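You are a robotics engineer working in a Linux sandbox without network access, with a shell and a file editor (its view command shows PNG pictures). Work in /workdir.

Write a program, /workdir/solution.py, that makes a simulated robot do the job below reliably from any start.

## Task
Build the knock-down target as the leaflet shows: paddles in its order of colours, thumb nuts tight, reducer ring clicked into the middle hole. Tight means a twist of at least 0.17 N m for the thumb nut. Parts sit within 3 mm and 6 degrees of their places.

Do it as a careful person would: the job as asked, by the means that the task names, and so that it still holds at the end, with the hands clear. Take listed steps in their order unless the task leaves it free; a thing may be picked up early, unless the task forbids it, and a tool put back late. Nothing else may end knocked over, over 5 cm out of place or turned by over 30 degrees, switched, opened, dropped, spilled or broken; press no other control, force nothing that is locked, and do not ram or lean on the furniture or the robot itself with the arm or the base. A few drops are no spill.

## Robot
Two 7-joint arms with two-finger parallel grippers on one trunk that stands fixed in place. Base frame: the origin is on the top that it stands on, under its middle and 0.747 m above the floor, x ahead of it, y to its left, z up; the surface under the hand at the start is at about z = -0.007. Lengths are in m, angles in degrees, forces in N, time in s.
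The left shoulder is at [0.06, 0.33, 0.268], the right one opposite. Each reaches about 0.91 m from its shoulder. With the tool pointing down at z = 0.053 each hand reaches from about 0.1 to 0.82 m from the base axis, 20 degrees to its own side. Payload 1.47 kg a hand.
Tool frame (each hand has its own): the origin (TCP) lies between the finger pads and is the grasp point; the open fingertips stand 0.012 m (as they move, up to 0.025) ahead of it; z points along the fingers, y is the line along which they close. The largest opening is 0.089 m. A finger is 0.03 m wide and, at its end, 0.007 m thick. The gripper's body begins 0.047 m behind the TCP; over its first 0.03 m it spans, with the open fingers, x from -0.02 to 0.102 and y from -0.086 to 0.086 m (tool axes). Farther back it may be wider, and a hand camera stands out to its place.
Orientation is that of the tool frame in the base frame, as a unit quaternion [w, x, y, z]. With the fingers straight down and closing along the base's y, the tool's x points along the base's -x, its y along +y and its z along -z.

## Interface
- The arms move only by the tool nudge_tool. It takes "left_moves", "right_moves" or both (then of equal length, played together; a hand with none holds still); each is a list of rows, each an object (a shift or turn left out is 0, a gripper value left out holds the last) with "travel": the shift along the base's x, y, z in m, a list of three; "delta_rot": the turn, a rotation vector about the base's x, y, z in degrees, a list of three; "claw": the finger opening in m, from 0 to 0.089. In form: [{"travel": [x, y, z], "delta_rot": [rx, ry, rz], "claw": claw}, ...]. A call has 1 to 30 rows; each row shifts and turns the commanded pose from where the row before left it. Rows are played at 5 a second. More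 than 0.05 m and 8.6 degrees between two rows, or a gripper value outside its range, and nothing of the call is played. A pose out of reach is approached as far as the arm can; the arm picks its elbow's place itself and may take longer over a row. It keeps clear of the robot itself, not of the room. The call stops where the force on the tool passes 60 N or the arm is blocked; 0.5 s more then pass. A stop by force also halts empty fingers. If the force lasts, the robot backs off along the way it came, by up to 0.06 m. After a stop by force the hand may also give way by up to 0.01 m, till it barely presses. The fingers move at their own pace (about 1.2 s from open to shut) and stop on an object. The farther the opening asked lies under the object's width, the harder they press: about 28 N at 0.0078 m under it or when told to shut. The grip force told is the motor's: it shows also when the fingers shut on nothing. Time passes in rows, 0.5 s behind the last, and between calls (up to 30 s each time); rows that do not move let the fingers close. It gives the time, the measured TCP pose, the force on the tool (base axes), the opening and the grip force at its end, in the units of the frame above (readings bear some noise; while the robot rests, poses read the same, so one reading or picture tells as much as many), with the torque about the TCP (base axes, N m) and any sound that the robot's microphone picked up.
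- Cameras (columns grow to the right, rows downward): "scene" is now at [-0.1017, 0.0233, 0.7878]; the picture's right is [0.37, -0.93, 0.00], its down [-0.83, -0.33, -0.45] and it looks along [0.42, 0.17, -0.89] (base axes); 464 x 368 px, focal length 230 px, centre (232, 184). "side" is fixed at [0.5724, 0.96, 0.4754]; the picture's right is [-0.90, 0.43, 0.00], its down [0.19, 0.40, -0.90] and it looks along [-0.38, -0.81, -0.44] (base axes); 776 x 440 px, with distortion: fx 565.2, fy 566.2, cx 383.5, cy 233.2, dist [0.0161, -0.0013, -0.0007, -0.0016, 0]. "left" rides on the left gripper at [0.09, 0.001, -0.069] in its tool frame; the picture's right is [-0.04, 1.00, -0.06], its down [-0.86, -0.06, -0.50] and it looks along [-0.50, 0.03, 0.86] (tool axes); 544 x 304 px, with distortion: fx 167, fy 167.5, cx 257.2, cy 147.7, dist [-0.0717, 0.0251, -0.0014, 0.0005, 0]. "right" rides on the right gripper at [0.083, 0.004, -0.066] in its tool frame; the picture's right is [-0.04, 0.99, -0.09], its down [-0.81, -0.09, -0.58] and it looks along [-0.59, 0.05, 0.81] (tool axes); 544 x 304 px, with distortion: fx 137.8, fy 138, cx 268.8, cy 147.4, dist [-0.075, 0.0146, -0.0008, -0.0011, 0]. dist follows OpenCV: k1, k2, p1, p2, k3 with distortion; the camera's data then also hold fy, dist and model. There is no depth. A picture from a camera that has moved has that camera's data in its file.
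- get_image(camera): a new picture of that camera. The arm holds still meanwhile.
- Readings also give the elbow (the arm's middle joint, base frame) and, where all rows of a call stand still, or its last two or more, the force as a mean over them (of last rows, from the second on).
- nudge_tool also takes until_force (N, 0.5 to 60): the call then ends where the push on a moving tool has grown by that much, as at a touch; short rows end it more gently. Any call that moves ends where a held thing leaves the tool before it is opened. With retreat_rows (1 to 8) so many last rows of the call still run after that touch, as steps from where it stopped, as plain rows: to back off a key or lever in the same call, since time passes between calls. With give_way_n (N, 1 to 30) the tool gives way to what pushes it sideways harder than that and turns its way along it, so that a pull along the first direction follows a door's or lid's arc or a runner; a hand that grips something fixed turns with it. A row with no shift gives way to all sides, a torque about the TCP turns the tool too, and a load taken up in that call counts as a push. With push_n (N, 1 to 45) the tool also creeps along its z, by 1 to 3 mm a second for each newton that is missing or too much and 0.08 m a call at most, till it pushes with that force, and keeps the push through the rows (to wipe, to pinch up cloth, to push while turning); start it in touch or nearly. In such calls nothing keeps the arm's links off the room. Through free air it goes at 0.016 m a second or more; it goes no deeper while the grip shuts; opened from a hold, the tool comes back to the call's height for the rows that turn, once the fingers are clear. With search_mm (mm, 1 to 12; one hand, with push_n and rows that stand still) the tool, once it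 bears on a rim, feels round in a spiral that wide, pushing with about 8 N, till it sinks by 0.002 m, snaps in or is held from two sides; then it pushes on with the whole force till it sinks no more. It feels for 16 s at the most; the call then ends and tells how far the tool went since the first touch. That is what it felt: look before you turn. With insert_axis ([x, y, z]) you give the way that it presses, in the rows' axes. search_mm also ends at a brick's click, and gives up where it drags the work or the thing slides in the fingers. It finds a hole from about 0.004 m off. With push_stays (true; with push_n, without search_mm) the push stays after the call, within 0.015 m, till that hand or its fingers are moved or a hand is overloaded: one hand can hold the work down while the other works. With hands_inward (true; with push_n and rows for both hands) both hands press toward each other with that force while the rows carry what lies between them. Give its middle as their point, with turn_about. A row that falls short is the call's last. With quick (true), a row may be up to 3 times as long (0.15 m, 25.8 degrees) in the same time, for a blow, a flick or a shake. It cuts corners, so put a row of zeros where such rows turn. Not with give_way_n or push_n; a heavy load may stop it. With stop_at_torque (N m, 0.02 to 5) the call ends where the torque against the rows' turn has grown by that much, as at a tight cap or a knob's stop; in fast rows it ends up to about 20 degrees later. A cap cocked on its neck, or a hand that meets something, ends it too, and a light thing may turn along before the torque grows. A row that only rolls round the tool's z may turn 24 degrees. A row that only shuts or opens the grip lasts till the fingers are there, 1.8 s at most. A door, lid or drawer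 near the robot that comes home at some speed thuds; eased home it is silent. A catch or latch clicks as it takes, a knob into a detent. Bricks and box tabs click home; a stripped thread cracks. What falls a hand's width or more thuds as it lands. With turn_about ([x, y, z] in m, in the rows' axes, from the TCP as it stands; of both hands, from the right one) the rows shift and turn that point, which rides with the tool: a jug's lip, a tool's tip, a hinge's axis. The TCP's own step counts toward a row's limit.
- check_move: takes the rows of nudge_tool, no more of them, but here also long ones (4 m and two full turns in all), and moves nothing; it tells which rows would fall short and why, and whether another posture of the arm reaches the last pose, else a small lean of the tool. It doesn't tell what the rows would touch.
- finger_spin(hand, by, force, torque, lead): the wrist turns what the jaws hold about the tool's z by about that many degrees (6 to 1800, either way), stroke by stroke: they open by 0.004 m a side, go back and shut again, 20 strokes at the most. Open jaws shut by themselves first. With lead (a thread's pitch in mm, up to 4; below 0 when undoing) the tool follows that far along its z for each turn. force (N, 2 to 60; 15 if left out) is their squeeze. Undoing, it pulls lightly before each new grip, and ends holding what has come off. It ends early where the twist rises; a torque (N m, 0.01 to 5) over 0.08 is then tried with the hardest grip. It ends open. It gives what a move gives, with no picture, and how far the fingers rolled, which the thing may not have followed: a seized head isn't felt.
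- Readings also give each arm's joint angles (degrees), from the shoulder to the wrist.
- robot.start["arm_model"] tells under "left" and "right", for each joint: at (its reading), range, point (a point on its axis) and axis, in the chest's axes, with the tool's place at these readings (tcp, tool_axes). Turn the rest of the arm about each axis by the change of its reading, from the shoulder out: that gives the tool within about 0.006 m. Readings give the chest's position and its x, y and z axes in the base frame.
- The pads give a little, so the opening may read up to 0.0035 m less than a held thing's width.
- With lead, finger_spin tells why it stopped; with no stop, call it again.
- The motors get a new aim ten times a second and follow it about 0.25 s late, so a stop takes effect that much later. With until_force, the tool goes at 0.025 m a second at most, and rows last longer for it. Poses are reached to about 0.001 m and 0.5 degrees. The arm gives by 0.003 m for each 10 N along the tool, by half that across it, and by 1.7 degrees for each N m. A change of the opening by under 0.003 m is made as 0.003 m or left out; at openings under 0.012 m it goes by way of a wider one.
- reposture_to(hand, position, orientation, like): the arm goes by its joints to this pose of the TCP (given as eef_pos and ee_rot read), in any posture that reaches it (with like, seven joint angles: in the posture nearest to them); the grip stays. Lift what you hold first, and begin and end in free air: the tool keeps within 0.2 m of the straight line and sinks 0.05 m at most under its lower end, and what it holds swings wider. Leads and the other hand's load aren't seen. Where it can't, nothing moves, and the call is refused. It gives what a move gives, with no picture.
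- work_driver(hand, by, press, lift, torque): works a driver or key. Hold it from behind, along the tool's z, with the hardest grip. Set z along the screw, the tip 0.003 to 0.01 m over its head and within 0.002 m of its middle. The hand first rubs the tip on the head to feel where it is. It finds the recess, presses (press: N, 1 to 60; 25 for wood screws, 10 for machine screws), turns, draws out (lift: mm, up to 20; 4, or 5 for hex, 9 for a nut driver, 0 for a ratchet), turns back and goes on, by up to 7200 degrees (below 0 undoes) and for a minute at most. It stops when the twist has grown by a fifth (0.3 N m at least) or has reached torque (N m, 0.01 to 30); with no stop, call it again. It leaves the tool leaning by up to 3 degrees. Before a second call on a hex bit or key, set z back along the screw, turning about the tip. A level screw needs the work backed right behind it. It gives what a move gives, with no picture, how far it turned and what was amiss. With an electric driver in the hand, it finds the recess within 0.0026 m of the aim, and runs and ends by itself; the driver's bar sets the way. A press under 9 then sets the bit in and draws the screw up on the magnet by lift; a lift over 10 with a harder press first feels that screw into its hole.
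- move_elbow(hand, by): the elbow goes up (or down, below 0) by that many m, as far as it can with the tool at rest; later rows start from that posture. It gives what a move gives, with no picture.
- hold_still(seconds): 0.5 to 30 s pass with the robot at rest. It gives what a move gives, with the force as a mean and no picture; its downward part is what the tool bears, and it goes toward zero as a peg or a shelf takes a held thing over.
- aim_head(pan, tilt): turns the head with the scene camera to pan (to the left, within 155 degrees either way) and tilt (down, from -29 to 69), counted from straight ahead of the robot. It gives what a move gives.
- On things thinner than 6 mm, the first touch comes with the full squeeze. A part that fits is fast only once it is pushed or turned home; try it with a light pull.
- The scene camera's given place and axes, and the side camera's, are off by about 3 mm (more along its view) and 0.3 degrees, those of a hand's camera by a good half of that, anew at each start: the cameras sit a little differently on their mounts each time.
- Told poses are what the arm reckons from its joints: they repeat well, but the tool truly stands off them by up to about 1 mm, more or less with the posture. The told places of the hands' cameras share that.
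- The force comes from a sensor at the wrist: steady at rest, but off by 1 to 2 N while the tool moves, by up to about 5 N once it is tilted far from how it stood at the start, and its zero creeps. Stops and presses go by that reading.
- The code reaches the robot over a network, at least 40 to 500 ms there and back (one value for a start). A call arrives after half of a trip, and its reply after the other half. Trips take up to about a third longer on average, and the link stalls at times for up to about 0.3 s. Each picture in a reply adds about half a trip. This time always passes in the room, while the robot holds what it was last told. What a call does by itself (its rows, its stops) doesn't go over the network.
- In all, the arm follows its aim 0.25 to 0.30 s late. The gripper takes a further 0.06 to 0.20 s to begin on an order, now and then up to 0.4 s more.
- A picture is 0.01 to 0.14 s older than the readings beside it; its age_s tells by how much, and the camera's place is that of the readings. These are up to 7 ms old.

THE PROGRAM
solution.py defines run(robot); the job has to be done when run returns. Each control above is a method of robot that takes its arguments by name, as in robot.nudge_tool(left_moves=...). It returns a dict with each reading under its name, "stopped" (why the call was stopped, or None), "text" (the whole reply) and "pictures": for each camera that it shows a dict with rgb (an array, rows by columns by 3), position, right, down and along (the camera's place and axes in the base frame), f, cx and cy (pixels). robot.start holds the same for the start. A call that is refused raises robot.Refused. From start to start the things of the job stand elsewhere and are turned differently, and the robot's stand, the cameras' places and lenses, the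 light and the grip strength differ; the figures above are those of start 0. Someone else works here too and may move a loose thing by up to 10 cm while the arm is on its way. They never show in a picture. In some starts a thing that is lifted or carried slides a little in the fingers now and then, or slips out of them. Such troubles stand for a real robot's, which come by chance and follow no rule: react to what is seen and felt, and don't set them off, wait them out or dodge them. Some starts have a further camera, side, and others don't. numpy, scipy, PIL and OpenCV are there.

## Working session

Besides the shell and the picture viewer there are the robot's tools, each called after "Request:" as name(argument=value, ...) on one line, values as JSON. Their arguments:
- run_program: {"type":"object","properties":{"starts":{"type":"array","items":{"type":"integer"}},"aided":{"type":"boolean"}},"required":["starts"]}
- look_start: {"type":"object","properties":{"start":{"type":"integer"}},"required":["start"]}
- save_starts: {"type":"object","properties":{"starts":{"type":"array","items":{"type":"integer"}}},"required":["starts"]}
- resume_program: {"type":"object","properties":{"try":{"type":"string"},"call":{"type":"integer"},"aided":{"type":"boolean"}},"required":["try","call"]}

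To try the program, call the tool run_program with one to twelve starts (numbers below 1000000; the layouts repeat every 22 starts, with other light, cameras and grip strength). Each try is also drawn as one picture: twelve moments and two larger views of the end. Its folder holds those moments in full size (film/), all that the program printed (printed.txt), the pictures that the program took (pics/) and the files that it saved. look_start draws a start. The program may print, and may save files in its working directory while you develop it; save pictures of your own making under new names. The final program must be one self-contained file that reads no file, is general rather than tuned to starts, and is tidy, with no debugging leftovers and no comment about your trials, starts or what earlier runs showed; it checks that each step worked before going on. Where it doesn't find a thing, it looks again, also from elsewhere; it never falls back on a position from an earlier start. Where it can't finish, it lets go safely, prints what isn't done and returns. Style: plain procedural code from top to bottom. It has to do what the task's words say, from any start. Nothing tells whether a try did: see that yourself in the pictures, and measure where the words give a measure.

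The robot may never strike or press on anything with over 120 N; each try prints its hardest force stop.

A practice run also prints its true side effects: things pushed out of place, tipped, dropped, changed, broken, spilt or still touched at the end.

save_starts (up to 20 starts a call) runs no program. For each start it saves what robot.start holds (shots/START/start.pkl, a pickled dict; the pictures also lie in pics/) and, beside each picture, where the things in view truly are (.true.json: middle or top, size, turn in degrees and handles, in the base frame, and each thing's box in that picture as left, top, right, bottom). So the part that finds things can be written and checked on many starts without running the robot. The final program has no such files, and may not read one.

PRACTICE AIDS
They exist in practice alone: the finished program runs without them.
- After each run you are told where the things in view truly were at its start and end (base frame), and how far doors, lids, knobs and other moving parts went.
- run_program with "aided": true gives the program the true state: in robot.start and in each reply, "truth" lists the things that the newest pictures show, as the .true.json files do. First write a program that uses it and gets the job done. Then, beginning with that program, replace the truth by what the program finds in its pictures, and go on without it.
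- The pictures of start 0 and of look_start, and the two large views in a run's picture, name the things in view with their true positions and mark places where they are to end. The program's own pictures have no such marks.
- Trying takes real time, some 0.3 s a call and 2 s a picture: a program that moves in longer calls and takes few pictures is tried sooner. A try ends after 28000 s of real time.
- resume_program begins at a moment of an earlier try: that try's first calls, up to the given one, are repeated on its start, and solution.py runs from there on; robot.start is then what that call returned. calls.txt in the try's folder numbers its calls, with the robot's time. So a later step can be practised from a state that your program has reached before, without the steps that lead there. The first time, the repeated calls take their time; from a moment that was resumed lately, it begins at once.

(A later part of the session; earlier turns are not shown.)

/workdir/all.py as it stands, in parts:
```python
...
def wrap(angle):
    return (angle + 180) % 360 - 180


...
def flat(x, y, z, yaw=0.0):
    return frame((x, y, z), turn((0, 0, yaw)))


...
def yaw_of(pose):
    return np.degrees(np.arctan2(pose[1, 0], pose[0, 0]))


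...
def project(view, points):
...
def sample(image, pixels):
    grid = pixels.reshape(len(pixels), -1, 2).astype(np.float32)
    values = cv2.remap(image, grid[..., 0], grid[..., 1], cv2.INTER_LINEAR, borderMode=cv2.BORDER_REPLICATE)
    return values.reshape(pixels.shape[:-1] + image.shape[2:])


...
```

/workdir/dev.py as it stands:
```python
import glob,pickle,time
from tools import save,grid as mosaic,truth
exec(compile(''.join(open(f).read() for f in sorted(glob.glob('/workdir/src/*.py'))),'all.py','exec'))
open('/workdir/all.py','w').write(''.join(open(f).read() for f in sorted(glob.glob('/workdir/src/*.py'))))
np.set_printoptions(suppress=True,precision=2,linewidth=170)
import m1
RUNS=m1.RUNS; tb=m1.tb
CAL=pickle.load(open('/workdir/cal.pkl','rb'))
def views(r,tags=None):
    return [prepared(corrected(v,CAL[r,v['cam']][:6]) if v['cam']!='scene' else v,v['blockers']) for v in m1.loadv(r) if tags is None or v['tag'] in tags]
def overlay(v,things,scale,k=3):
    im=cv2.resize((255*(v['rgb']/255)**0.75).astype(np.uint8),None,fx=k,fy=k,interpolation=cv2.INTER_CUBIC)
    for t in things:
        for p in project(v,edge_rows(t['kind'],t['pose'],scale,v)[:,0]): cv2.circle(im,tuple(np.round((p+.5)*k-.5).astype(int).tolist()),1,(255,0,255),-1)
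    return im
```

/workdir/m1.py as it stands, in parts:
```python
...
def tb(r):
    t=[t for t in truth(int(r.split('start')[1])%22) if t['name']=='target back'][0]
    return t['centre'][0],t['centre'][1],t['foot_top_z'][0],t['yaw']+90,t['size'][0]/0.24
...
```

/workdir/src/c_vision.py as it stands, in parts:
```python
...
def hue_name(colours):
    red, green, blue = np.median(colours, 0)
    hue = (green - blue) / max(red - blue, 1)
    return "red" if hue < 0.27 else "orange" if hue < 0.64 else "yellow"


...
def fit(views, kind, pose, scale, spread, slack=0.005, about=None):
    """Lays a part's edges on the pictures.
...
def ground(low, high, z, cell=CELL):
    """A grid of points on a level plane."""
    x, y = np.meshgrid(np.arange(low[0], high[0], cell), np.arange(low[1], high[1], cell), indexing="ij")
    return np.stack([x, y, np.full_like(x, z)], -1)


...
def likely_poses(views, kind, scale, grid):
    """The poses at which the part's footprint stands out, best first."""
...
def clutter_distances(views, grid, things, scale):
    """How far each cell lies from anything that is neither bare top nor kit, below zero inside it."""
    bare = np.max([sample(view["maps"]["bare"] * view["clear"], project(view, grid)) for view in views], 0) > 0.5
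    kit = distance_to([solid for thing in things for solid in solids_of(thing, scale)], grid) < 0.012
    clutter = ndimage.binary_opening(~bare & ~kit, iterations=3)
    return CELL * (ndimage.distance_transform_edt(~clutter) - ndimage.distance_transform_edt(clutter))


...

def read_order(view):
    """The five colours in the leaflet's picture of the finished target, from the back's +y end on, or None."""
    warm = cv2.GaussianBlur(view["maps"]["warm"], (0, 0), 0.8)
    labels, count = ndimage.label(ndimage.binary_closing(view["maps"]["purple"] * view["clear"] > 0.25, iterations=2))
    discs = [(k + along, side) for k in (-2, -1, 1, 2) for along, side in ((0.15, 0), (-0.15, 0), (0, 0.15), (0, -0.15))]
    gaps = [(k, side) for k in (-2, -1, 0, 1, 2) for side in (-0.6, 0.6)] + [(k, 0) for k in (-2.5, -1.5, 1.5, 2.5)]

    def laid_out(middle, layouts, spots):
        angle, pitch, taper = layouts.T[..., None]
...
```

View /workdir/v/a.png

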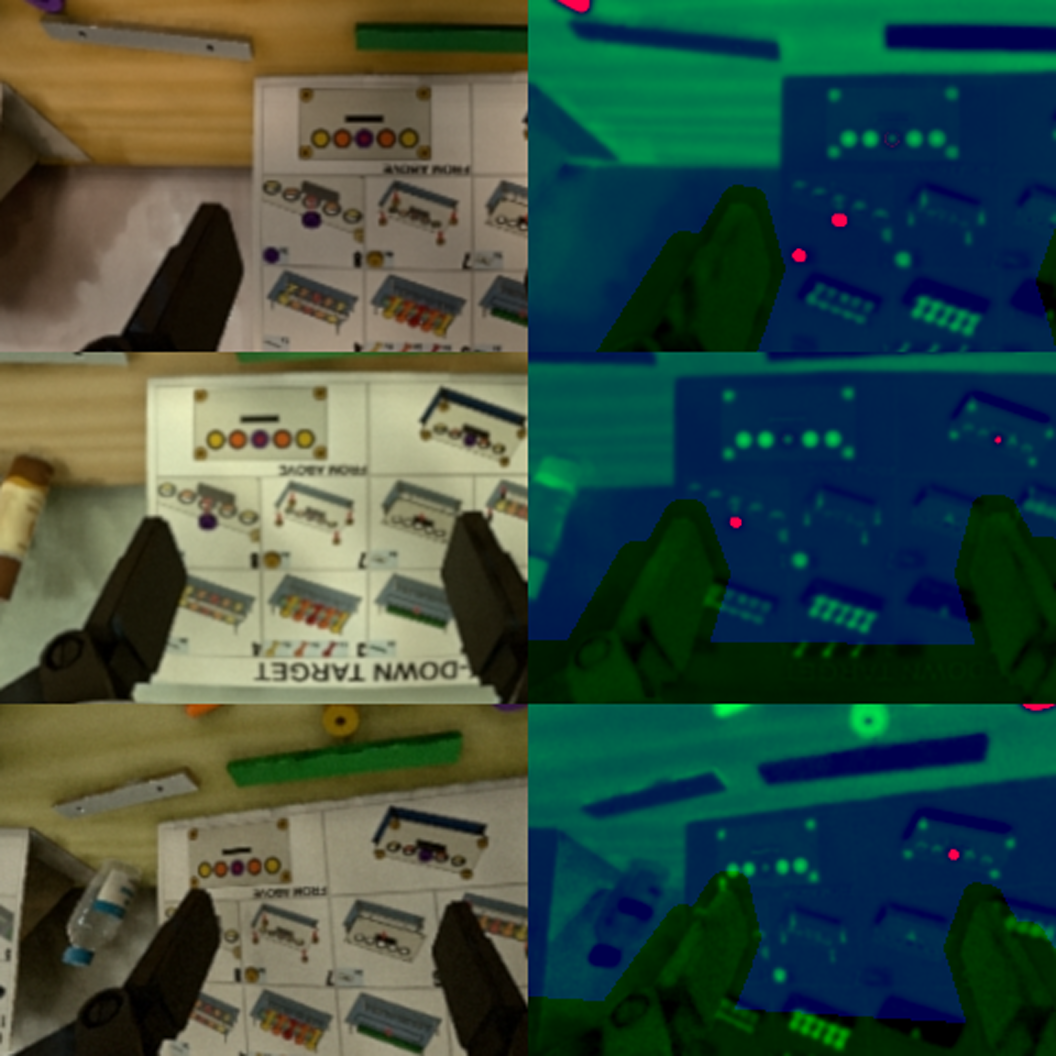

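```bash
cd /workdir && python - <<'E'
s=open('/workdir/src/c_vision.py').read()
a=s.index('def read_order')
s=s[:a]+'''def on_row(rows, spots):
    """Pixels of spots given in pitches along (real) and below (imaginary) each row (middle, pitch, taper)."""
    middle, pitch, taper = rows.T[..., None]
    spots = middle + pitch * np.array(spots) / (1 + taper * np.real(spots))
    return np.stack([spots.real, spots.imag], -1)


def read_order(view):
    """The five colours in the leaflet's picture of the finished target, from the back's +y end on, or None."""
    warm = cv2.GaussianBlur(view["maps"]["warm"], (0, 0), 0.8)
    spotty = cv2.GaussianBlur(warm, (0, 0), view["lens"][0, 0] / 55) - cv2.GaussianBlur(warm, (0, 0), 12)
    peaks = np.argwhere((spotty == ndimage.maximum_filter(spotty, 5)) & (spotty > 0.12)) @ [1j, 1]
    rows = np.array([((a + b) / 2 + taper * (b - a), (b - a) * (0.25 - taper ** 2), taper)
                     for a, b in itertools.combinations(peaks, 2) if 25 < abs(b - a) < 200
                     for taper in np.arange(-0.06, 0.07, 0.015)])
    if not len(rows):
        return None
    rim = 1j ** np.arange(4)
    discs = [k + 0.15 * way for k in (-2, -1, 1, 2) for way in rim]
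    gaps = [k + side for k in (-2, -1, 1, 2) for side in (-0.6j, 0.6j)] + list(0.3 * rim)
    merit = sample(warm, on_row(rows, discs)).min(1) - sample(warm, on_row(rows, gaps)).max(1)
    if merit.max() < 0.15:
        return None
    row = rows[[merit.argmax()]]
    order = [hue_name(sample(view["rgb"], on_row(row, k + 0.08 * rim)[0])) for k in range(-2, 3)]
    above, below = (sample(view["rgb"], on_row(row, [side - 0.5, side, side + 0.5])).mean() for side in (-0.9j, 0.9j))
    # With the dark handle below the row, the picture's left is the back's +y end.
    return order if below < above else order[::-1]
'''
s=s.replace('''    bare = np.max([sample(view["maps"]["bare"] * view["clear"], project(view, grid)) for view in views], 0) > 0.5
''','''    bare = sum(sample((view["maps"]["bare"] - 0.4) * view["clear"], project(view, grid))
               / ((grid - view["eye"]) ** 2).sum(-1) ** 2 for view in views) > 0
''')
open('/workdir/src/c_vision.py','w').write(s)
E
cat > t2.py <<'E'
from dev import *
for r in RUNS:
    t=tb(r);t0=time.time()
    print(r[9:],[''.join(c[0] for c in read_order(v) or '-') for v in views(r,['leaf','survey','close'])],round(time.time()-t0,1),end=' ')
    V=views(r,['head']); g=ground((0,-.6),(.8,.7),0)
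    for s,p in likely_poses(V,'back',1.0,g)[:2]:
        for fl in (0,180):
            f=fit(V,'back',p@flat(0,0,0,fl),1.0,(.02,.02,0,0,0,5,.05),.015); print('|',round(s,2),(f['pose'][:2,3]-t[:2])*1e3,round(wrap(yaw_of(f['pose'])-t[3])),round(f['scale']-t[4],2),round(f['support'],2),end='')
    print()
E
python t2.py
```

```text
start0 ['-', 'yoroy', 'yoroy', 'yoroy', '-', 'yoroy', 'yoroy', 'yoroy', '-', '-', '-'] 0.4 | 0.81 [-4.91 -8.43] 180 -0.01 0.98| 0.81 [-5.62 -8.57] 0 -0.02 0.97| 0.34 [-57.34 -54.17] 89 0.03 0.11| 0.34 [-57.34 -54.17] -91 0.03 0.11
start12 ['-', 'yoroy', 'yoroy', 'yoroy', 'yoroy', 'yoroy', 'yoroy', 'yoroy', '-', '-', '-'] 0.3 | 0.75 [-5.71  1.64] 0 -0.0 0.95| 0.75 [-5.73  1.68] -180 -0.0 0.98| 0.75 [-5.72  1.6 ] 0 -0.0 0.98| 0.75 [-5.73  1.6 ] -180 -0.0 0.96
start1 ['-', 'yoroy', 'yoroy', '-', '-', 'yoroy', 'yoroy', '-', '-', '-', '-'] 0.2 | 0.9 [-5.22 -0.61] 0 -0.02 1.0| 0.9 [-4.42 -0.54] -180 -0.02 1.0| 0.35 [-60.64  54.99] 91 -0.05 0.27| 0.35 [-60.64  54.99] -89 -0.05 0.27Traceback (most recent call last):
  File "/workdir/t2.py", line 4, in <module>
    print(r[9:],[''.join(c[0] for c in read_order(v) or '-') for v in views(r,['leaf','survey','close'])],round(time.time()-t0,1),end=' ')
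                                       ~~~~~~~~~~^^^
  File "all.py", line 506, in read_order
    merit = sample(warm, on_row(rows, discs)).min(1) - sample(warm, on_row(rows, gaps)).max(1)
            ~~~~~~^^^^^^^^^^^^^^^^^^^^^^^^^^^
  File "all.py", line 202, in sample
    values = cv2.remap(image, grid[..., 0], grid[..., 1], cv2.INTER_LINEAR, borderMode=cv2.BORDER_REPLICATE)
cv2.error: OpenCV(4.12.0) /io/opencv/modules/imgproc/src/imgwarp.cpp:1713: error: (-215:Assertion failed) dst.cols < SHRT_MAX && dst.rows < SHRT_MAX && src.cols < SHRT_MAX && src.rows < SHRT_MAX in function 'remap'
```

```bash
cd /workdir && ls && wc -l src/*.py
```

```text
all.py
base.py
cal.pkl
collect1.py
dev.py
m1.py
m2.py
m3.py
m4.py
m5.py
m6.py
m7.py
mech_base.py
pics
pr.sh
runs
shots
solution.py
src
start0
t1.py
t2.py
t3.py
tools.py
v
  203 src/a_geometry.py
   39 src/b_kit.py
  271 src/c_vision.py
  513 total
```

```bash
cd /workdir && cat src/a_geometry.py src/b_kit.py
```

```text
import functools
import itertools

import cv2
import numpy as np
from scipy import ndimage
from scipy.spatial.transform import Rotation


# ---------------------------------------------------------------- poses

def wrap(angle):
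    return (angle + 180) % 360 - 180


def turn(vector):
    """Rotation matrix of a rotation vector in degrees."""
    return cv2.Rodrigues(np.radians(np.asarray(vector, float)))[0]


def turn_vector(matrix):
    return np.degrees(Rotation.from_matrix(matrix).as_rotvec())


def frame(position=(0, 0, 0), rotation=None):
    pose = np.eye(4)
    pose[:3, 3] = position
    if rotation is not None:
        pose[:3, :3] = rotation
    return pose


def flat(x, y, z, yaw=0.0):
    return frame((x, y, z), turn((0, 0, yaw)))


def shifted(pose, shift):
    return frame(pose[:3, 3] + shift, pose[:3, :3])


def raised(pose, height):
    return shifted(pose, (0, 0, height))


def inverse(pose):
    return frame(-pose[:3, :3].T @ pose[:3, 3], pose[:3, :3].T)


def apply(pose, points):
    return np.asarray(points, float) @ pose[:3, :3].T + pose[:3, 3]


def yaw_of(pose):
    return np.degrees(np.arctan2(pose[1, 0], pose[0, 0]))


def tool_at(position, yaw, lean=0.0):
    """Tool pointing down with its camera toward yaw; the lean swings the fingers that way."""
    return frame(position, turn((0, 0, yaw)) @ np.diag([1.0, -1.0, -1.0]) @ turn((0, lean, 0)))


# ---------------------------------------------------------------- solids
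# A solid is (is_round, axes, middle, half sizes); a round one has its axis along its own z.

def box(x0, x1, y0, y1, z0, z1):
    low, high = np.array([x0, y0, z0]) / 1000, np.array([x1, y1, z1]) / 1000
    return False, np.eye(3), (low + high) / 2, abs(high - low) / 2


def post(x, y, radius, z0, z1):
    return (True,) + box(x - radius, x + radius, y - radius, y + radius, z0, z1)[1:]


def roller(x, z, radius, length):
    return True, turn((90, 0, 0)), np.array([x, 0, z]) / 1000, np.array([radius, radius, length / 2]) / 1000


def placed(solids, pose, scale=1.0):
    return [(is_round, pose[:3, :3] @ axes, apply(pose, middle * scale), half * scale)
            for is_round, axes, middle, half in solids]


def distance_to(solids, points):
    """Distance of each point from the nearest solid, below zero inside one."""
    nearest = np.full(points.shape[:-1], np.inf)
    for is_round, axes, middle, half in solids:
        local = (points - middle) @ axes
        over = abs(local) - half
        if is_round:
            over = np.stack([np.hypot(local[..., 0], local[..., 1]) - half[0], over[..., 2]], -1)
        nearest = np.minimum(nearest, np.linalg.norm(np.maximum(over, 0), axis=-1) + np.minimum(over.max(-1), 0))
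    return nearest


def first_hit(solids, eye, points, grow=0.0):
    """Where the sight line to each point first enters a solid, as a share of the way to that point."""
    first = np.full(len(points), np.inf)
    for is_round, axes, middle, half in solids:
        origin, way, half = (eye - middle) @ axes, (points - eye) @ axes + 1e-12, half + grow
        near, far = (-half - origin) / way, (half - origin) / way
        enter, leave = np.minimum(near, far).max(1), np.maximum(near, far).min(1)
        if is_round:
            a = (way[:, :2] ** 2).sum(1)
            b = way[:, :2] @ origin[:2]
            root = np.sqrt(np.maximum(b * b - a * (origin[:2] @ origin[:2] - half[0] ** 2), 0))
            enter, leave = np.maximum(enter, (-b - root) / a), np.minimum(leave, (-b + root) / a)
        first = np.where((enter < leave) & (leave > 0), np.minimum(first, enter), first)
    return first


def spaced(half, step):
    count = max(2, int(2 * half / step))
    return ((np.arange(count) + 0.5) / count * 2 - 1) * half


def around(radius, step):
    angle = spaced(np.pi, min(step / radius, 0.5))
    return np.stack([np.cos(angle), np.sin(angle), 0 * angle], 1)


def solid_outline(solid, eye, step):
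    """Rows of (point, tangent, outward) along the silhouette of one solid."""
    is_round, axes, middle, half = solid
    eye = (eye - middle) @ axes
    unit = np.eye(3)
    pieces = [np.zeros((0, 3, 3))]

    def add(points, tangent, outward):
        pieces.append(np.stack(np.broadcast_arrays(points, tangent, outward), 1))

    if is_round:
        radial = around(half[0], step)
        for side in (-1, 1):
            rim = radial[(radial @ eye > half[0]) != (side * eye[2] > half[2])]
            add(rim * half[0] + side * half[2] * unit[2], np.cross(unit[2], rim), rim + side * unit[2])
        away = np.hypot(eye[0], eye[1])
        for side in (-1, 1) if away > half[0] else ():
            angle = np.arctan2(eye[1], eye[0]) + side * np.arccos(half[0] / away)
            out = np.array([np.cos(angle), np.sin(angle), 0])
            add(out * half[0] + spaced(half[2], step * np.linalg.norm(eye) / away)[:, None] * unit[2], unit[2], out)
    else:
        for (k, i, j), a, b in itertools.product(((0, 1, 2), (1, 2, 0), (2, 0, 1)), (-1, 1), (-1, 1)):
            if (a * eye[i] > half[i]) != (b * eye[j] > half[j]):
                out = a * unit[i] + b * unit[j]
                add(out * half + spaced(half[k], step)[:, None] * unit[k], unit[k], out)
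    rows = np.concatenate(pieces) @ axes.T
    rows[:, 0] += middle
    return rows


def outline(solids, eye, step):
    """The outer silhouette of several solids together."""
    pieces = []
    for k, solid in enumerate(solids):
        rows = solid_outline(solid, eye, step)
        pieces.append(rows[np.isinf(first_hit(solids[:k] + solids[k + 1:], eye, rows[:, 0], 0.0008))])
    return np.concatenate(pieces)


# ---------------------------------------------------------------- cameras

def view_of(picture):
    """A picture with its camera: axes holds right, down and along as columns."""
    lens = np.array([[picture["f"], 0, picture["cx"] - 0.5],
                     [0, picture.get("fy", picture["f"]), picture["cy"] - 0.5], [0, 0, 1]])
    return {"rgb": np.asarray(picture["rgb"], np.float32), "eye": np.array(picture["position"], float),
            "axes": np.stack([picture["right"], picture["down"], picture["along"]], 1),
            "lens": lens, "dist": np.array(picture.get("dist", np.zeros(5)), float), "blockers": []}


def corrected(view, mount):
    """The view with its camera shifted (m) and turned (degrees) in the camera's own axes."""
    return dict(view, eye=view["eye"] + view["axes"] @ mount[:3], axes=view["axes"] @ turn(mount[3:]))


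def project(view, points):
    local = (points - view["eye"]) @ view["axes"]
    depth = np.maximum(local[..., 2], 1e-4)
    x, y = local[..., 0] / depth, local[..., 1] / depth
    k1, k2, p1, p2, k3 = view["dist"]
    r2 = np.minimum(x * x + y * y, 6.0)
    gain = 1 + r2 * (k1 + r2 * (k2 + r2 * k3))
    bent = np.stack([x * gain + 2 * p1 * x * y + p2 * (r2 + 2 * x * x),
                     y * gain + p1 * (r2 + 2 * y * y) + 2 * p2 * x * y], -1)
    pixels = bent * np.diag(view["lens"])[:2] + view["lens"][:2, 2]
    return np.where((r2 < 6.0)[..., None], pixels, -999.0)


def sight_lines(view, pixels):
    plain = cv2.undistortPoints(np.array(pixels, float).reshape(-1, 1, 2), view["lens"], view["dist"])[:, 0]
    ways = np.c_[plain, np.ones(len(plain))] @ view["axes"].T
    return ways / np.linalg.norm(ways, axis=1, keepdims=True)


def in_picture(view, pixels, margin=0):
    height, width = view["rgb"].shape[:2]
    return ((pixels >= margin) & (pixels <= np.array([width, height]) - 1 - margin)).all(-1)


def sample(image, pixels):
    grid = pixels.reshape(len(pixels), -1, 2).astype(np.float32)
    values = cv2.remap(image, grid[..., 0], grid[..., 1], cv2.INTER_LINEAR, borderMode=cv2.BORDER_REPLICATE)
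    return values.reshape(pixels.shape[:-1] + image.shape[2:])


# ---------------------------------------------------------------- the kit
# Nominal sizes in mm, from the middle of each part's underside; the kit's true scale is measured.
# body: what makes the silhouette; extras: what else is in a hand's way; marks: dark circles (x, y, radius, z);
# levels: two heights at which the colour shows; period: the turn after which the part looks the same;
# grip: where along x the fingers close, how high their tips stay, the width there, the tool's yaws on the part.

STUDS = [(53, -108), (-53, -108), (-53, 108), (53, 108)]
LANES = [80, 40, 0, -40, -80]
ANY_YAW = tuple(range(0, 360, 15))
KIT = {
    "back": {"colour": "blue", "levels": (2, 7), "period": 180,
             "body": [box(-65, 65, -120, 120, 0, 7.5), box(-51, -46, -97, 97, 4, 30)],
             "extras": [box(-51, -29, -97, 97, 0, 30.5)] + [post(-40, y, 3, 0, 40) for y in (-60, 60)]
             + [post(x, y, 3, 0, 58) for x, y in STUDS]},
    "plate": {"colour": "pale", "levels": (3, 3), "period": 360, "grip": (-8, 6, 12, (-90, 90)),
              "body": [box(-65, 65, -120, 120, 2.8, 3)],
              "extras": [box(-65, 65, -120, 120, 0, 3), box(-14, -2, -33, 33, 0, 22)],
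              "marks": [(28, y, 16.5, 3) for y in LANES]},
    "strip": {"colour": "green", "levels": (3, 11), "period": 180, "grip": (0, 4, 24, (-90, 90)),
              "body": [box(-11.9, 11.9, -94.9, 94.9, 0.8, 11.7)]},
    "bar": {"colour": "pale", "levels": (11, 11), "period": 180, "grip": (0, 2, 22, (-90, 90)),
            "body": [box(-10.8, 10.8, -96.8, 96.8, 10.8, 11)], "extras": [box(-11, 11, -97, 97, 0, 11)],
            "marks": [(0, y, 3.5, 11) for y in (-60, 60)]},
    "paddle": {"colour": "warm", "levels": (3, 9), "period": 360, "grip": (-8, 2, 12.2, (0, 180)),
               "body": [post(28.5, 0, 15.4, 0.2, 9.9), box(-39.5, 28, -5.5, 5.5, 0.2, 9.9), roller(-39.5, 5, 4.8, 26)]},
    "ring": {"colour": "purple", "levels": (9, 15), "period": 0, "grip": (0, 8.5, 33.6, ANY_YAW), "bore": 10,
             "body": [post(0, 0, 16.7, 6.5, 16), post(0, 0, 13, 0, 6.5)]},
    "nut": {"colour": "warm", "levels": (12, 16), "period": 0, "grip": (0, 4, 24.2, ANY_YAW), "bore": 5,
            "body": [post(0, 0, 11.6, 1, 15.8)]},
    "spacer": {"colour": "dark", "levels": (5, 30), "period": 0, "grip": (0, 20, 16, ANY_YAW),
               "body": [post(0, 0, 7.9, 0.5, 35.3)]},
}


def solids_of(thing, scale):
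    kind = KIT[thing["kind"]]
    return placed(kind["body"] + kind.get("extras", []), thing["pose"], scale)
```

```bash
cd /workdir && cat src/c_vision.py
```

```text
# ---------------------------------------------------------------- colours

def ramp(values, zero, one):
    return np.clip((values - zero) / (one - zero), 0, 1).astype(np.float32)


def colour_maps(rgb):
    """How strongly each pixel shows each of the kit's colours, and whether it is bare wooden top."""
    red, green, blue = cv2.split(cv2.GaussianBlur(rgb, (0, 0), 0.6) + 4)
    cool, brightest = blue / red, np.maximum(np.maximum(red, green), blue)
    woody = (cool > 0.25) & (cool < 0.76) & (green > 0.65 * red) & (green < red) & (red > 50)
    wood_cool, wood_red = (np.median(cool[woody]), np.median(red[woody])) if woody.any() else (0.5, 140)
    light, level = brightest / wood_red, red + blue + wood_red
    maps = {"blue": ramp(blue / (red + 6), 1.2, 1.6) * ramp(blue / green, 1.05, 1.25) * ramp(green / red, 0.9, 1.1),
            "green": ramp(green / (np.maximum(red, blue) + 4), 1.15, 1.45),
            "purple": ramp(np.minimum(red, blue) / (green + 3), 1.1, 1.3) * ramp(cool, 0.7, 1.0)}
    plain = 1 - np.maximum.reduce(list(maps.values()))
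    maps["warm"] = ramp((red - blue) / level, 0, 0.55) * 2
    maps["pale"] = ramp(blue / level, 0.12, 0.42) * 2.5 * plain
    maps["dark"] = ramp(light, 0.8, 0.25) * plain
    maps["bare"] = ramp((1 - cool) / (1 - wood_cool), 0.45, 0.65) * ramp(light, 0.25, 0.4) * plain
    return maps


def hue_name(colours):
    red, green, blue = np.median(colours, 0)
    hue = (green - blue) / max(red - blue, 1)
    return "red" if hue < 0.27 else "orange" if hue < 0.64 else "yellow"


def paint(mask, view, solids, value, grow=0):
    """Fills the silhouettes of solids in a mask of the view's size."""
    for is_round, axes, middle, half in solids:
        rim = around(1, 0.4) if is_round else np.array([[1, 1, 0], [1, -1, 0], [-1, 1, 0], [-1, -1, 0]])
        points = np.concatenate([(rim + [0, 0, z]) * half for z in np.linspace(-1, 1, 5)]) @ axes.T + middle
        pixels = project(view, points)
        pixels = pixels[pixels[:, 0] != -999]
        if len(pixels) > 2:
            hull = cv2.convexHull(np.round(pixels).astype(np.int32))
            cv2.fillConvexPoly(mask, hull, value)
            cv2.polylines(mask, [hull], True, value, 1 + 2 * grow)
    return mask


def prepared(view, blockers):
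    clear = np.zeros(view["rgb"].shape[:2], np.float32)
    clear[3:-3, 3:-3] = 1
    return dict(view, maps=colour_maps(view["rgb"]), blockers=blockers, clear=paint(clear, view, blockers, 0, 3))


# ---------------------------------------------------------------- fitting a part's edges

def edge_rows(kind, pose, scale, view):
    """The edges of a part that the view should show."""
    eye = view["eye"]
    step = 2.5 * np.linalg.norm(pose[:3, 3] - eye) / view["lens"][0, 0]
    pieces = [outline(placed(KIT[kind]["body"], pose, scale), eye, step)]
    for x, y, radius, z in KIT[kind].get("marks", []):
        rim = around(radius / 1000, step)
        points = apply(pose, (rim * radius + [x, y, z]) * scale / 1000)
        pieces.append(np.stack([points, np.cross([0, 0, 1], rim) @ pose[:3, :3].T, -rim @ pose[:3, :3].T], 1))
    rows = np.concatenate(pieces)
    hidden = first_hit(view["blockers"], eye, rows[:, 0], 0.0015) < 1
    return rows[in_picture(view, project(view, rows[:, 0]), 4) & ~hidden]


def nearest_edges(view, rows, reach):
    """For each expected edge point: the edge found across it, the way across, and how distinct it is."""
    points = rows[:, 0]
    pixels = project(view, points)
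    along = project(view, points + rows[:, 1] * 1e-4) - pixels
    along /= np.linalg.norm(along, axis=1, keepdims=True) + 1e-12
    across = along[:, ::-1] * [1, -1]
    across *= np.sign(((project(view, points + rows[:, 2] * 1e-4) - pixels) * across).sum(1))[:, None]
    offsets = np.arange(-2 * reach - 5, 2 * reach + 6) / 2
    lines = pixels[:, None] + offsets[:, None] * across[:, None]
    profiles = sum(sample(view["rgb"], lines + side * along[:, None]) for side in (-1, 0, 1)) / 3
    tints = profiles / (profiles.sum(-1, keepdims=True) + 40)
    foreign = np.linalg.norm(tints - np.median(tints[:, 2 * reach], 0), axis=-1)
    distinct = np.clip((foreign[:, 8:] - foreign[:, :-8]) / (foreign[:, 8:] + foreign[:, :-8] + 0.03), 0, 1)
    linear = 255 * (profiles / 255) ** 1.6
    slope, offsets = np.linalg.norm(linear[:, 6:-2] - linear[:, 2:-6], axis=-1), offsets[4:-4]
    peak = (slope[:, 1:-1] >= slope[:, :-2]) & (slope[:, 1:-1] > slope[:, 2:])
    merit = peak * (np.sqrt(slope) * distinct)[:, 1:-1] * np.exp(-0.5 * (offsets[1:-1] / reach) ** 2)
    each, best = np.arange(len(rows)), merit.argmax(1) + 1
    before, at, after = (slope[each, best + side] for side in (-1, 0, 1))
    found = offsets[best] + 0.25 * np.clip((before - after) / np.minimum(before - 2 * at + after, -1e-6), -1, 1)
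    return pixels + found[:, None] * across, across, distinct[each, best] * (merit.max(1) > 0)


def fit(views, kind, pose, scale, spread, slack=0.005, about=None):
    """Lays a part's edges on the pictures.

    spread says how far each of these may give, 0 for not at all: three shifts and three turns (in the frame
    about), then the scale and the six figures of the camera's mount. slack is how far off the guess may be.
    """
    spread = np.r_[spread, np.zeros(13 - len(spread))]
    free = np.diag(spread)[spread > 0]
    about = frame(pose[:3, 3]) if about is None else about

    def state(amounts):
        change = amounts @ free
        return about @ frame(change[:3], turn(change[3:6])) @ inverse(about) @ pose, scale + change[6], change[7:]

    def misses(amounts, matches):
        now, size, mount = state(amounts)
        return np.concatenate([((project(corrected(view, mount), apply(now, own * size)) - found) * across).sum(1)
                               for view, own, found, across, _ in matches])

    amounts, support = np.zeros(len(free)), 0.0
    for share in (1, 0.7, 0.45, 0.25, 0.1, 0):
        now, size, mount = state(amounts)
        matches, reaches = [], []
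        for view in views:
            seen = corrected(view, mount)
            rows = edge_rows(kind, now, size, seen)
            pixel = np.linalg.norm(now[:3, 3] - view["eye"]) / view["lens"][0, 0]
            reach = int(np.clip(1.5 + share * slack / pixel, 2, 30))
            if len(rows) > 7:
                matches.append((view, apply(inverse(now), rows[:, 0]) / size) + nearest_edges(seen, rows, reach))
                reaches += [(reach, max(0.8, 0.0008 / pixel))] * len(rows)
        if not matches:
            support = 0.0
            break
        reach, allowed = np.transpose(reaches)
        distinct = np.concatenate([match[4] for match in matches])
        miss = misses(amounts, matches)
        slopes = np.stack([(misses(amounts + 1e-3 * way, matches) - miss) * 1e3 for way in np.eye(len(free))], 1)
        step = np.zeros(len(free))
        for _ in range(6):
            weight = distinct / (1 + ((miss + slopes @ step) / (0.25 * reach)) ** 2)
            step = -np.linalg.solve(slopes.T * weight @ slopes + np.eye(len(free)), slopes.T @ (weight * miss) + amounts)
        amounts = amounts + step
        support = np.mean((abs(miss + slopes @ step) < allowed) & (distinct > 0.15))
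    now, size, mount = state(amounts)
    return {"kind": kind, "pose": now, "scale": size, "mount": mount, "support": support}


# ---------------------------------------------------------------- finding parts

CELL = 0.002


def ground(low, high, z, cell=CELL):
    """A grid of points on a level plane."""
    x, y = np.meshgrid(np.arange(low[0], high[0], cell), np.arange(low[1], high[1], cell), indexing="ij")
    return np.stack([x, y, np.full_like(x, z)], -1)


def footprints(views, kind, scale, grid):
    """Where the views agree that something of the part's colour and height stands, and where they see at all."""
    total, weights = np.zeros(grid.shape[:2]), np.zeros(grid.shape[:2])
    for view in views:
        levels = [project(view, grid + [0, 0, level * scale / 1000]) for level in KIT[kind]["levels"]]
        sight = grid - view["eye"]
        weight = np.minimum(*[sample(view["clear"], pixels) for pixels in levels]) * sight[..., 2] ** 2
        weight = weight / (sight ** 2).sum(-1) ** 2
        total += weight * np.minimum(*[sample(view["maps"][KIT[kind]["colour"]], pixels) for pixels in levels])
        weights += weight
    return (total / (weights + 1e-6)).astype(np.float32), (weights > 0.5).astype(np.float32)


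@functools.lru_cache(None)
def stencils(kind, scale, yaw):
    """Weights that average over a part's footprint, and over a band just around it."""
    solids = [(is_round, axes, middle * [1, 1, 0], half)
              for is_round, axes, middle, half in placed(KIT[kind]["body"], flat(0, 0, 0, yaw), scale)]
    extent = CELL * int(max(np.linalg.norm(middle) + np.linalg.norm(half) for _, _, middle, half in solids) / CELL + 5)
    grid = ground((-extent, -extent), (extent + CELL / 2, extent + CELL / 2), 0.0)
    holes = [post(x, y, radius, -50, 50) for x, y, radius, _ in KIT[kind].get("marks", [])]
    distance = np.maximum(distance_to(solids, grid), -distance_to(placed(holes, flat(0, 0, 0, yaw), scale), grid))
    inside = (distance < 0) & (np.linalg.norm(grid, axis=-1) >= KIT[kind].get("bore", 0) / 1000)
    border = (distance > 0.002) & (distance < 0.008)
    return [(mask / mask.sum()).astype(np.float32) for mask in (inside, border)]


def stand_out(cover, seen, masks):
    """From 0 to 1: how evenly a footprint at each place is stronger than the band around it."""
    means, scatter, shown = [], 0.06, 1
    for mask in masks:
        share, first, second = (cv2.filter2D(seen * cover ** power, -1, mask, borderType=cv2.BORDER_CONSTANT)
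                                for power in (0, 1, 2))
        share = np.maximum(share, 0.01)
        means.append(first / share)
        scatter = scatter + 2 * np.maximum(second / share - means[-1] ** 2, 0)
        shown = shown * ramp(share, 0.3, 0.75)
    contrast = means[0] - means[1]
    return shown * contrast / np.sqrt(contrast ** 2 + scatter)


def likely_poses(views, kind, scale, grid):
    """The poses at which the part's footprint stands out, best first."""
    cover, seen = footprints(views, kind, scale, grid)
    yaws = range(0, max(KIT[kind]["period"], 1), 10 if kind == "paddle" else 4)
    scores = np.array([stand_out(cover, seen, stencils(kind, round(scale, 2), yaw)) for yaw in yaws])
    best, best_yaw = scores.max(0), np.array(yaws)[scores.argmax(0)]
    peaks = map(tuple, np.argwhere((best == ndimage.maximum_filter(best, 9)) & (best > 0.3)))
    return [(best[peak], flat(*grid[peak], best_yaw[peak])) for peak in sorted(peaks, key=lambda peak: -best[peak])]


def bare_around(views, pose, radius):
    """The share of a circle around the pose where bare top shows."""
    circle = pose[:3, 3] + radius * around(1, 0.3)
    return max(sample(view["maps"]["bare"] * view["clear"], project(view, circle)).mean() for view in views)


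def find_parts(views, kind, scale, grid, others):
    """The parts of one kind that stand on the grid's plane, clear of the others; the surest first."""
    found = []
    for score, pose in likely_poses(views, kind, scale, grid)[:16]:
        taken = [solid for thing in others + found for solid in solids_of(thing, scale)]
        if score < 0.5 or distance_to(taken, pose[:3, 3] + [0, 0, 0.007]) < 0.005:
            continue
        ranges = np.array([np.linalg.norm(view["eye"] - pose[:3, 3]) for view in views])
        near = [view for view, away in zip(views, ranges) if away < 1.5 * ranges.min()]
        thing = fit(near, kind, pose, scale, (0.01, 0.01, 0, 0, 0, 5 if KIT[kind]["period"] else 0))
        thing["merit"] = score * thing["support"] ** 0.5
        if thing["merit"] > 0.48 and (kind != "spacer" or bare_around(near, pose, 0.02) > 0.35):
            if kind == "paddle":
                spots = apply(thing["pose"], [[x * scale / 1000, 0, 0.01] for x in range(-30, 40, 5)])
                thing["hue"] = hue_name(np.concatenate([colours_at(view, spots) for view in near]))
            found.append(thing)
    return sorted(found, key=lambda thing: -thing["merit"])


def colours_at(view, points):
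    pixels = project(view, points)
    return sample(view["rgb"], pixels)[sample(view["clear"], pixels) > 0.5]


def clutter_distances(views, grid, things, scale):
    """How far each cell lies from anything that is neither bare top nor kit, below zero inside it."""
    bare = sum(sample((view["maps"]["bare"] - 0.4) * view["clear"], project(view, grid))
               / ((grid - view["eye"]) ** 2).sum(-1) ** 2 for view in views) > 0
    kit = distance_to([solid for thing in things for solid in solids_of(thing, scale)], grid) < 0.012
    clutter = ndimage.binary_opening(~bare & ~kit, iterations=3)
    return CELL * (ndimage.distance_transform_edt(~clutter) - ndimage.distance_transform_edt(clutter))


# ---------------------------------------------------------------- reading the leaflet

def on_row(rows, spots):
    """Pixels of spots given in pitches along (real) and below (imaginary) each row (middle, pitch, taper)."""
    middle, pitch, taper = rows.T[..., None]
    spots = middle + pitch * np.array(spots) / (1 + taper * np.real(spots))
    return np.stack([spots.real, spots.imag], -1)


def read_order(view):
    """The five colours in the leaflet's picture of the finished target, from the back's +y end on, or None."""
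    warm = cv2.GaussianBlur(view["maps"]["warm"], (0, 0), 0.8)
    spotty = cv2.GaussianBlur(warm, (0, 0), view["lens"][0, 0] / 55) - cv2.GaussianBlur(warm, (0, 0), 12)
    peaks = np.argwhere((spotty == ndimage.maximum_filter(spotty, 5)) & (spotty > 0.12)) @ [1j, 1]
    rows = np.array([((a + b) / 2 + taper * (b - a), (b - a) * (0.25 - taper ** 2), taper)
                     for a, b in itertools.combinations(peaks, 2) if 25 < abs(b - a) < 200
                     for taper in np.arange(-0.06, 0.07, 0.015)])
    if not len(rows):
        return None
    rim = 1j ** np.arange(4)
    discs = [k + 0.15 * way for k in (-2, -1, 1, 2) for way in rim]
    gaps = [k + side for k in (-2, -1, 1, 2) for side in (-0.6j, 0.6j)] + list(0.3 * rim)
    merit = sample(warm, on_row(rows, discs)).min(1) - sample(warm, on_row(rows, gaps)).max(1)
    if merit.max() < 0.15:
        return None
    row = rows[[merit.argmax()]]
    order = [hue_name(sample(view["rgb"], on_row(row, k + 0.08 * rim)[0])) for k in range(-2, 3)]
    above, below = (sample(view["rgb"], on_row(row, [side - 0.5, side, side + 0.5])).mean() for side in (-0.9j, 0.9j))
    # With the dark handle below the row, the picture's left is the back's +y end.
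    return order if below < above else order[::-1]
```

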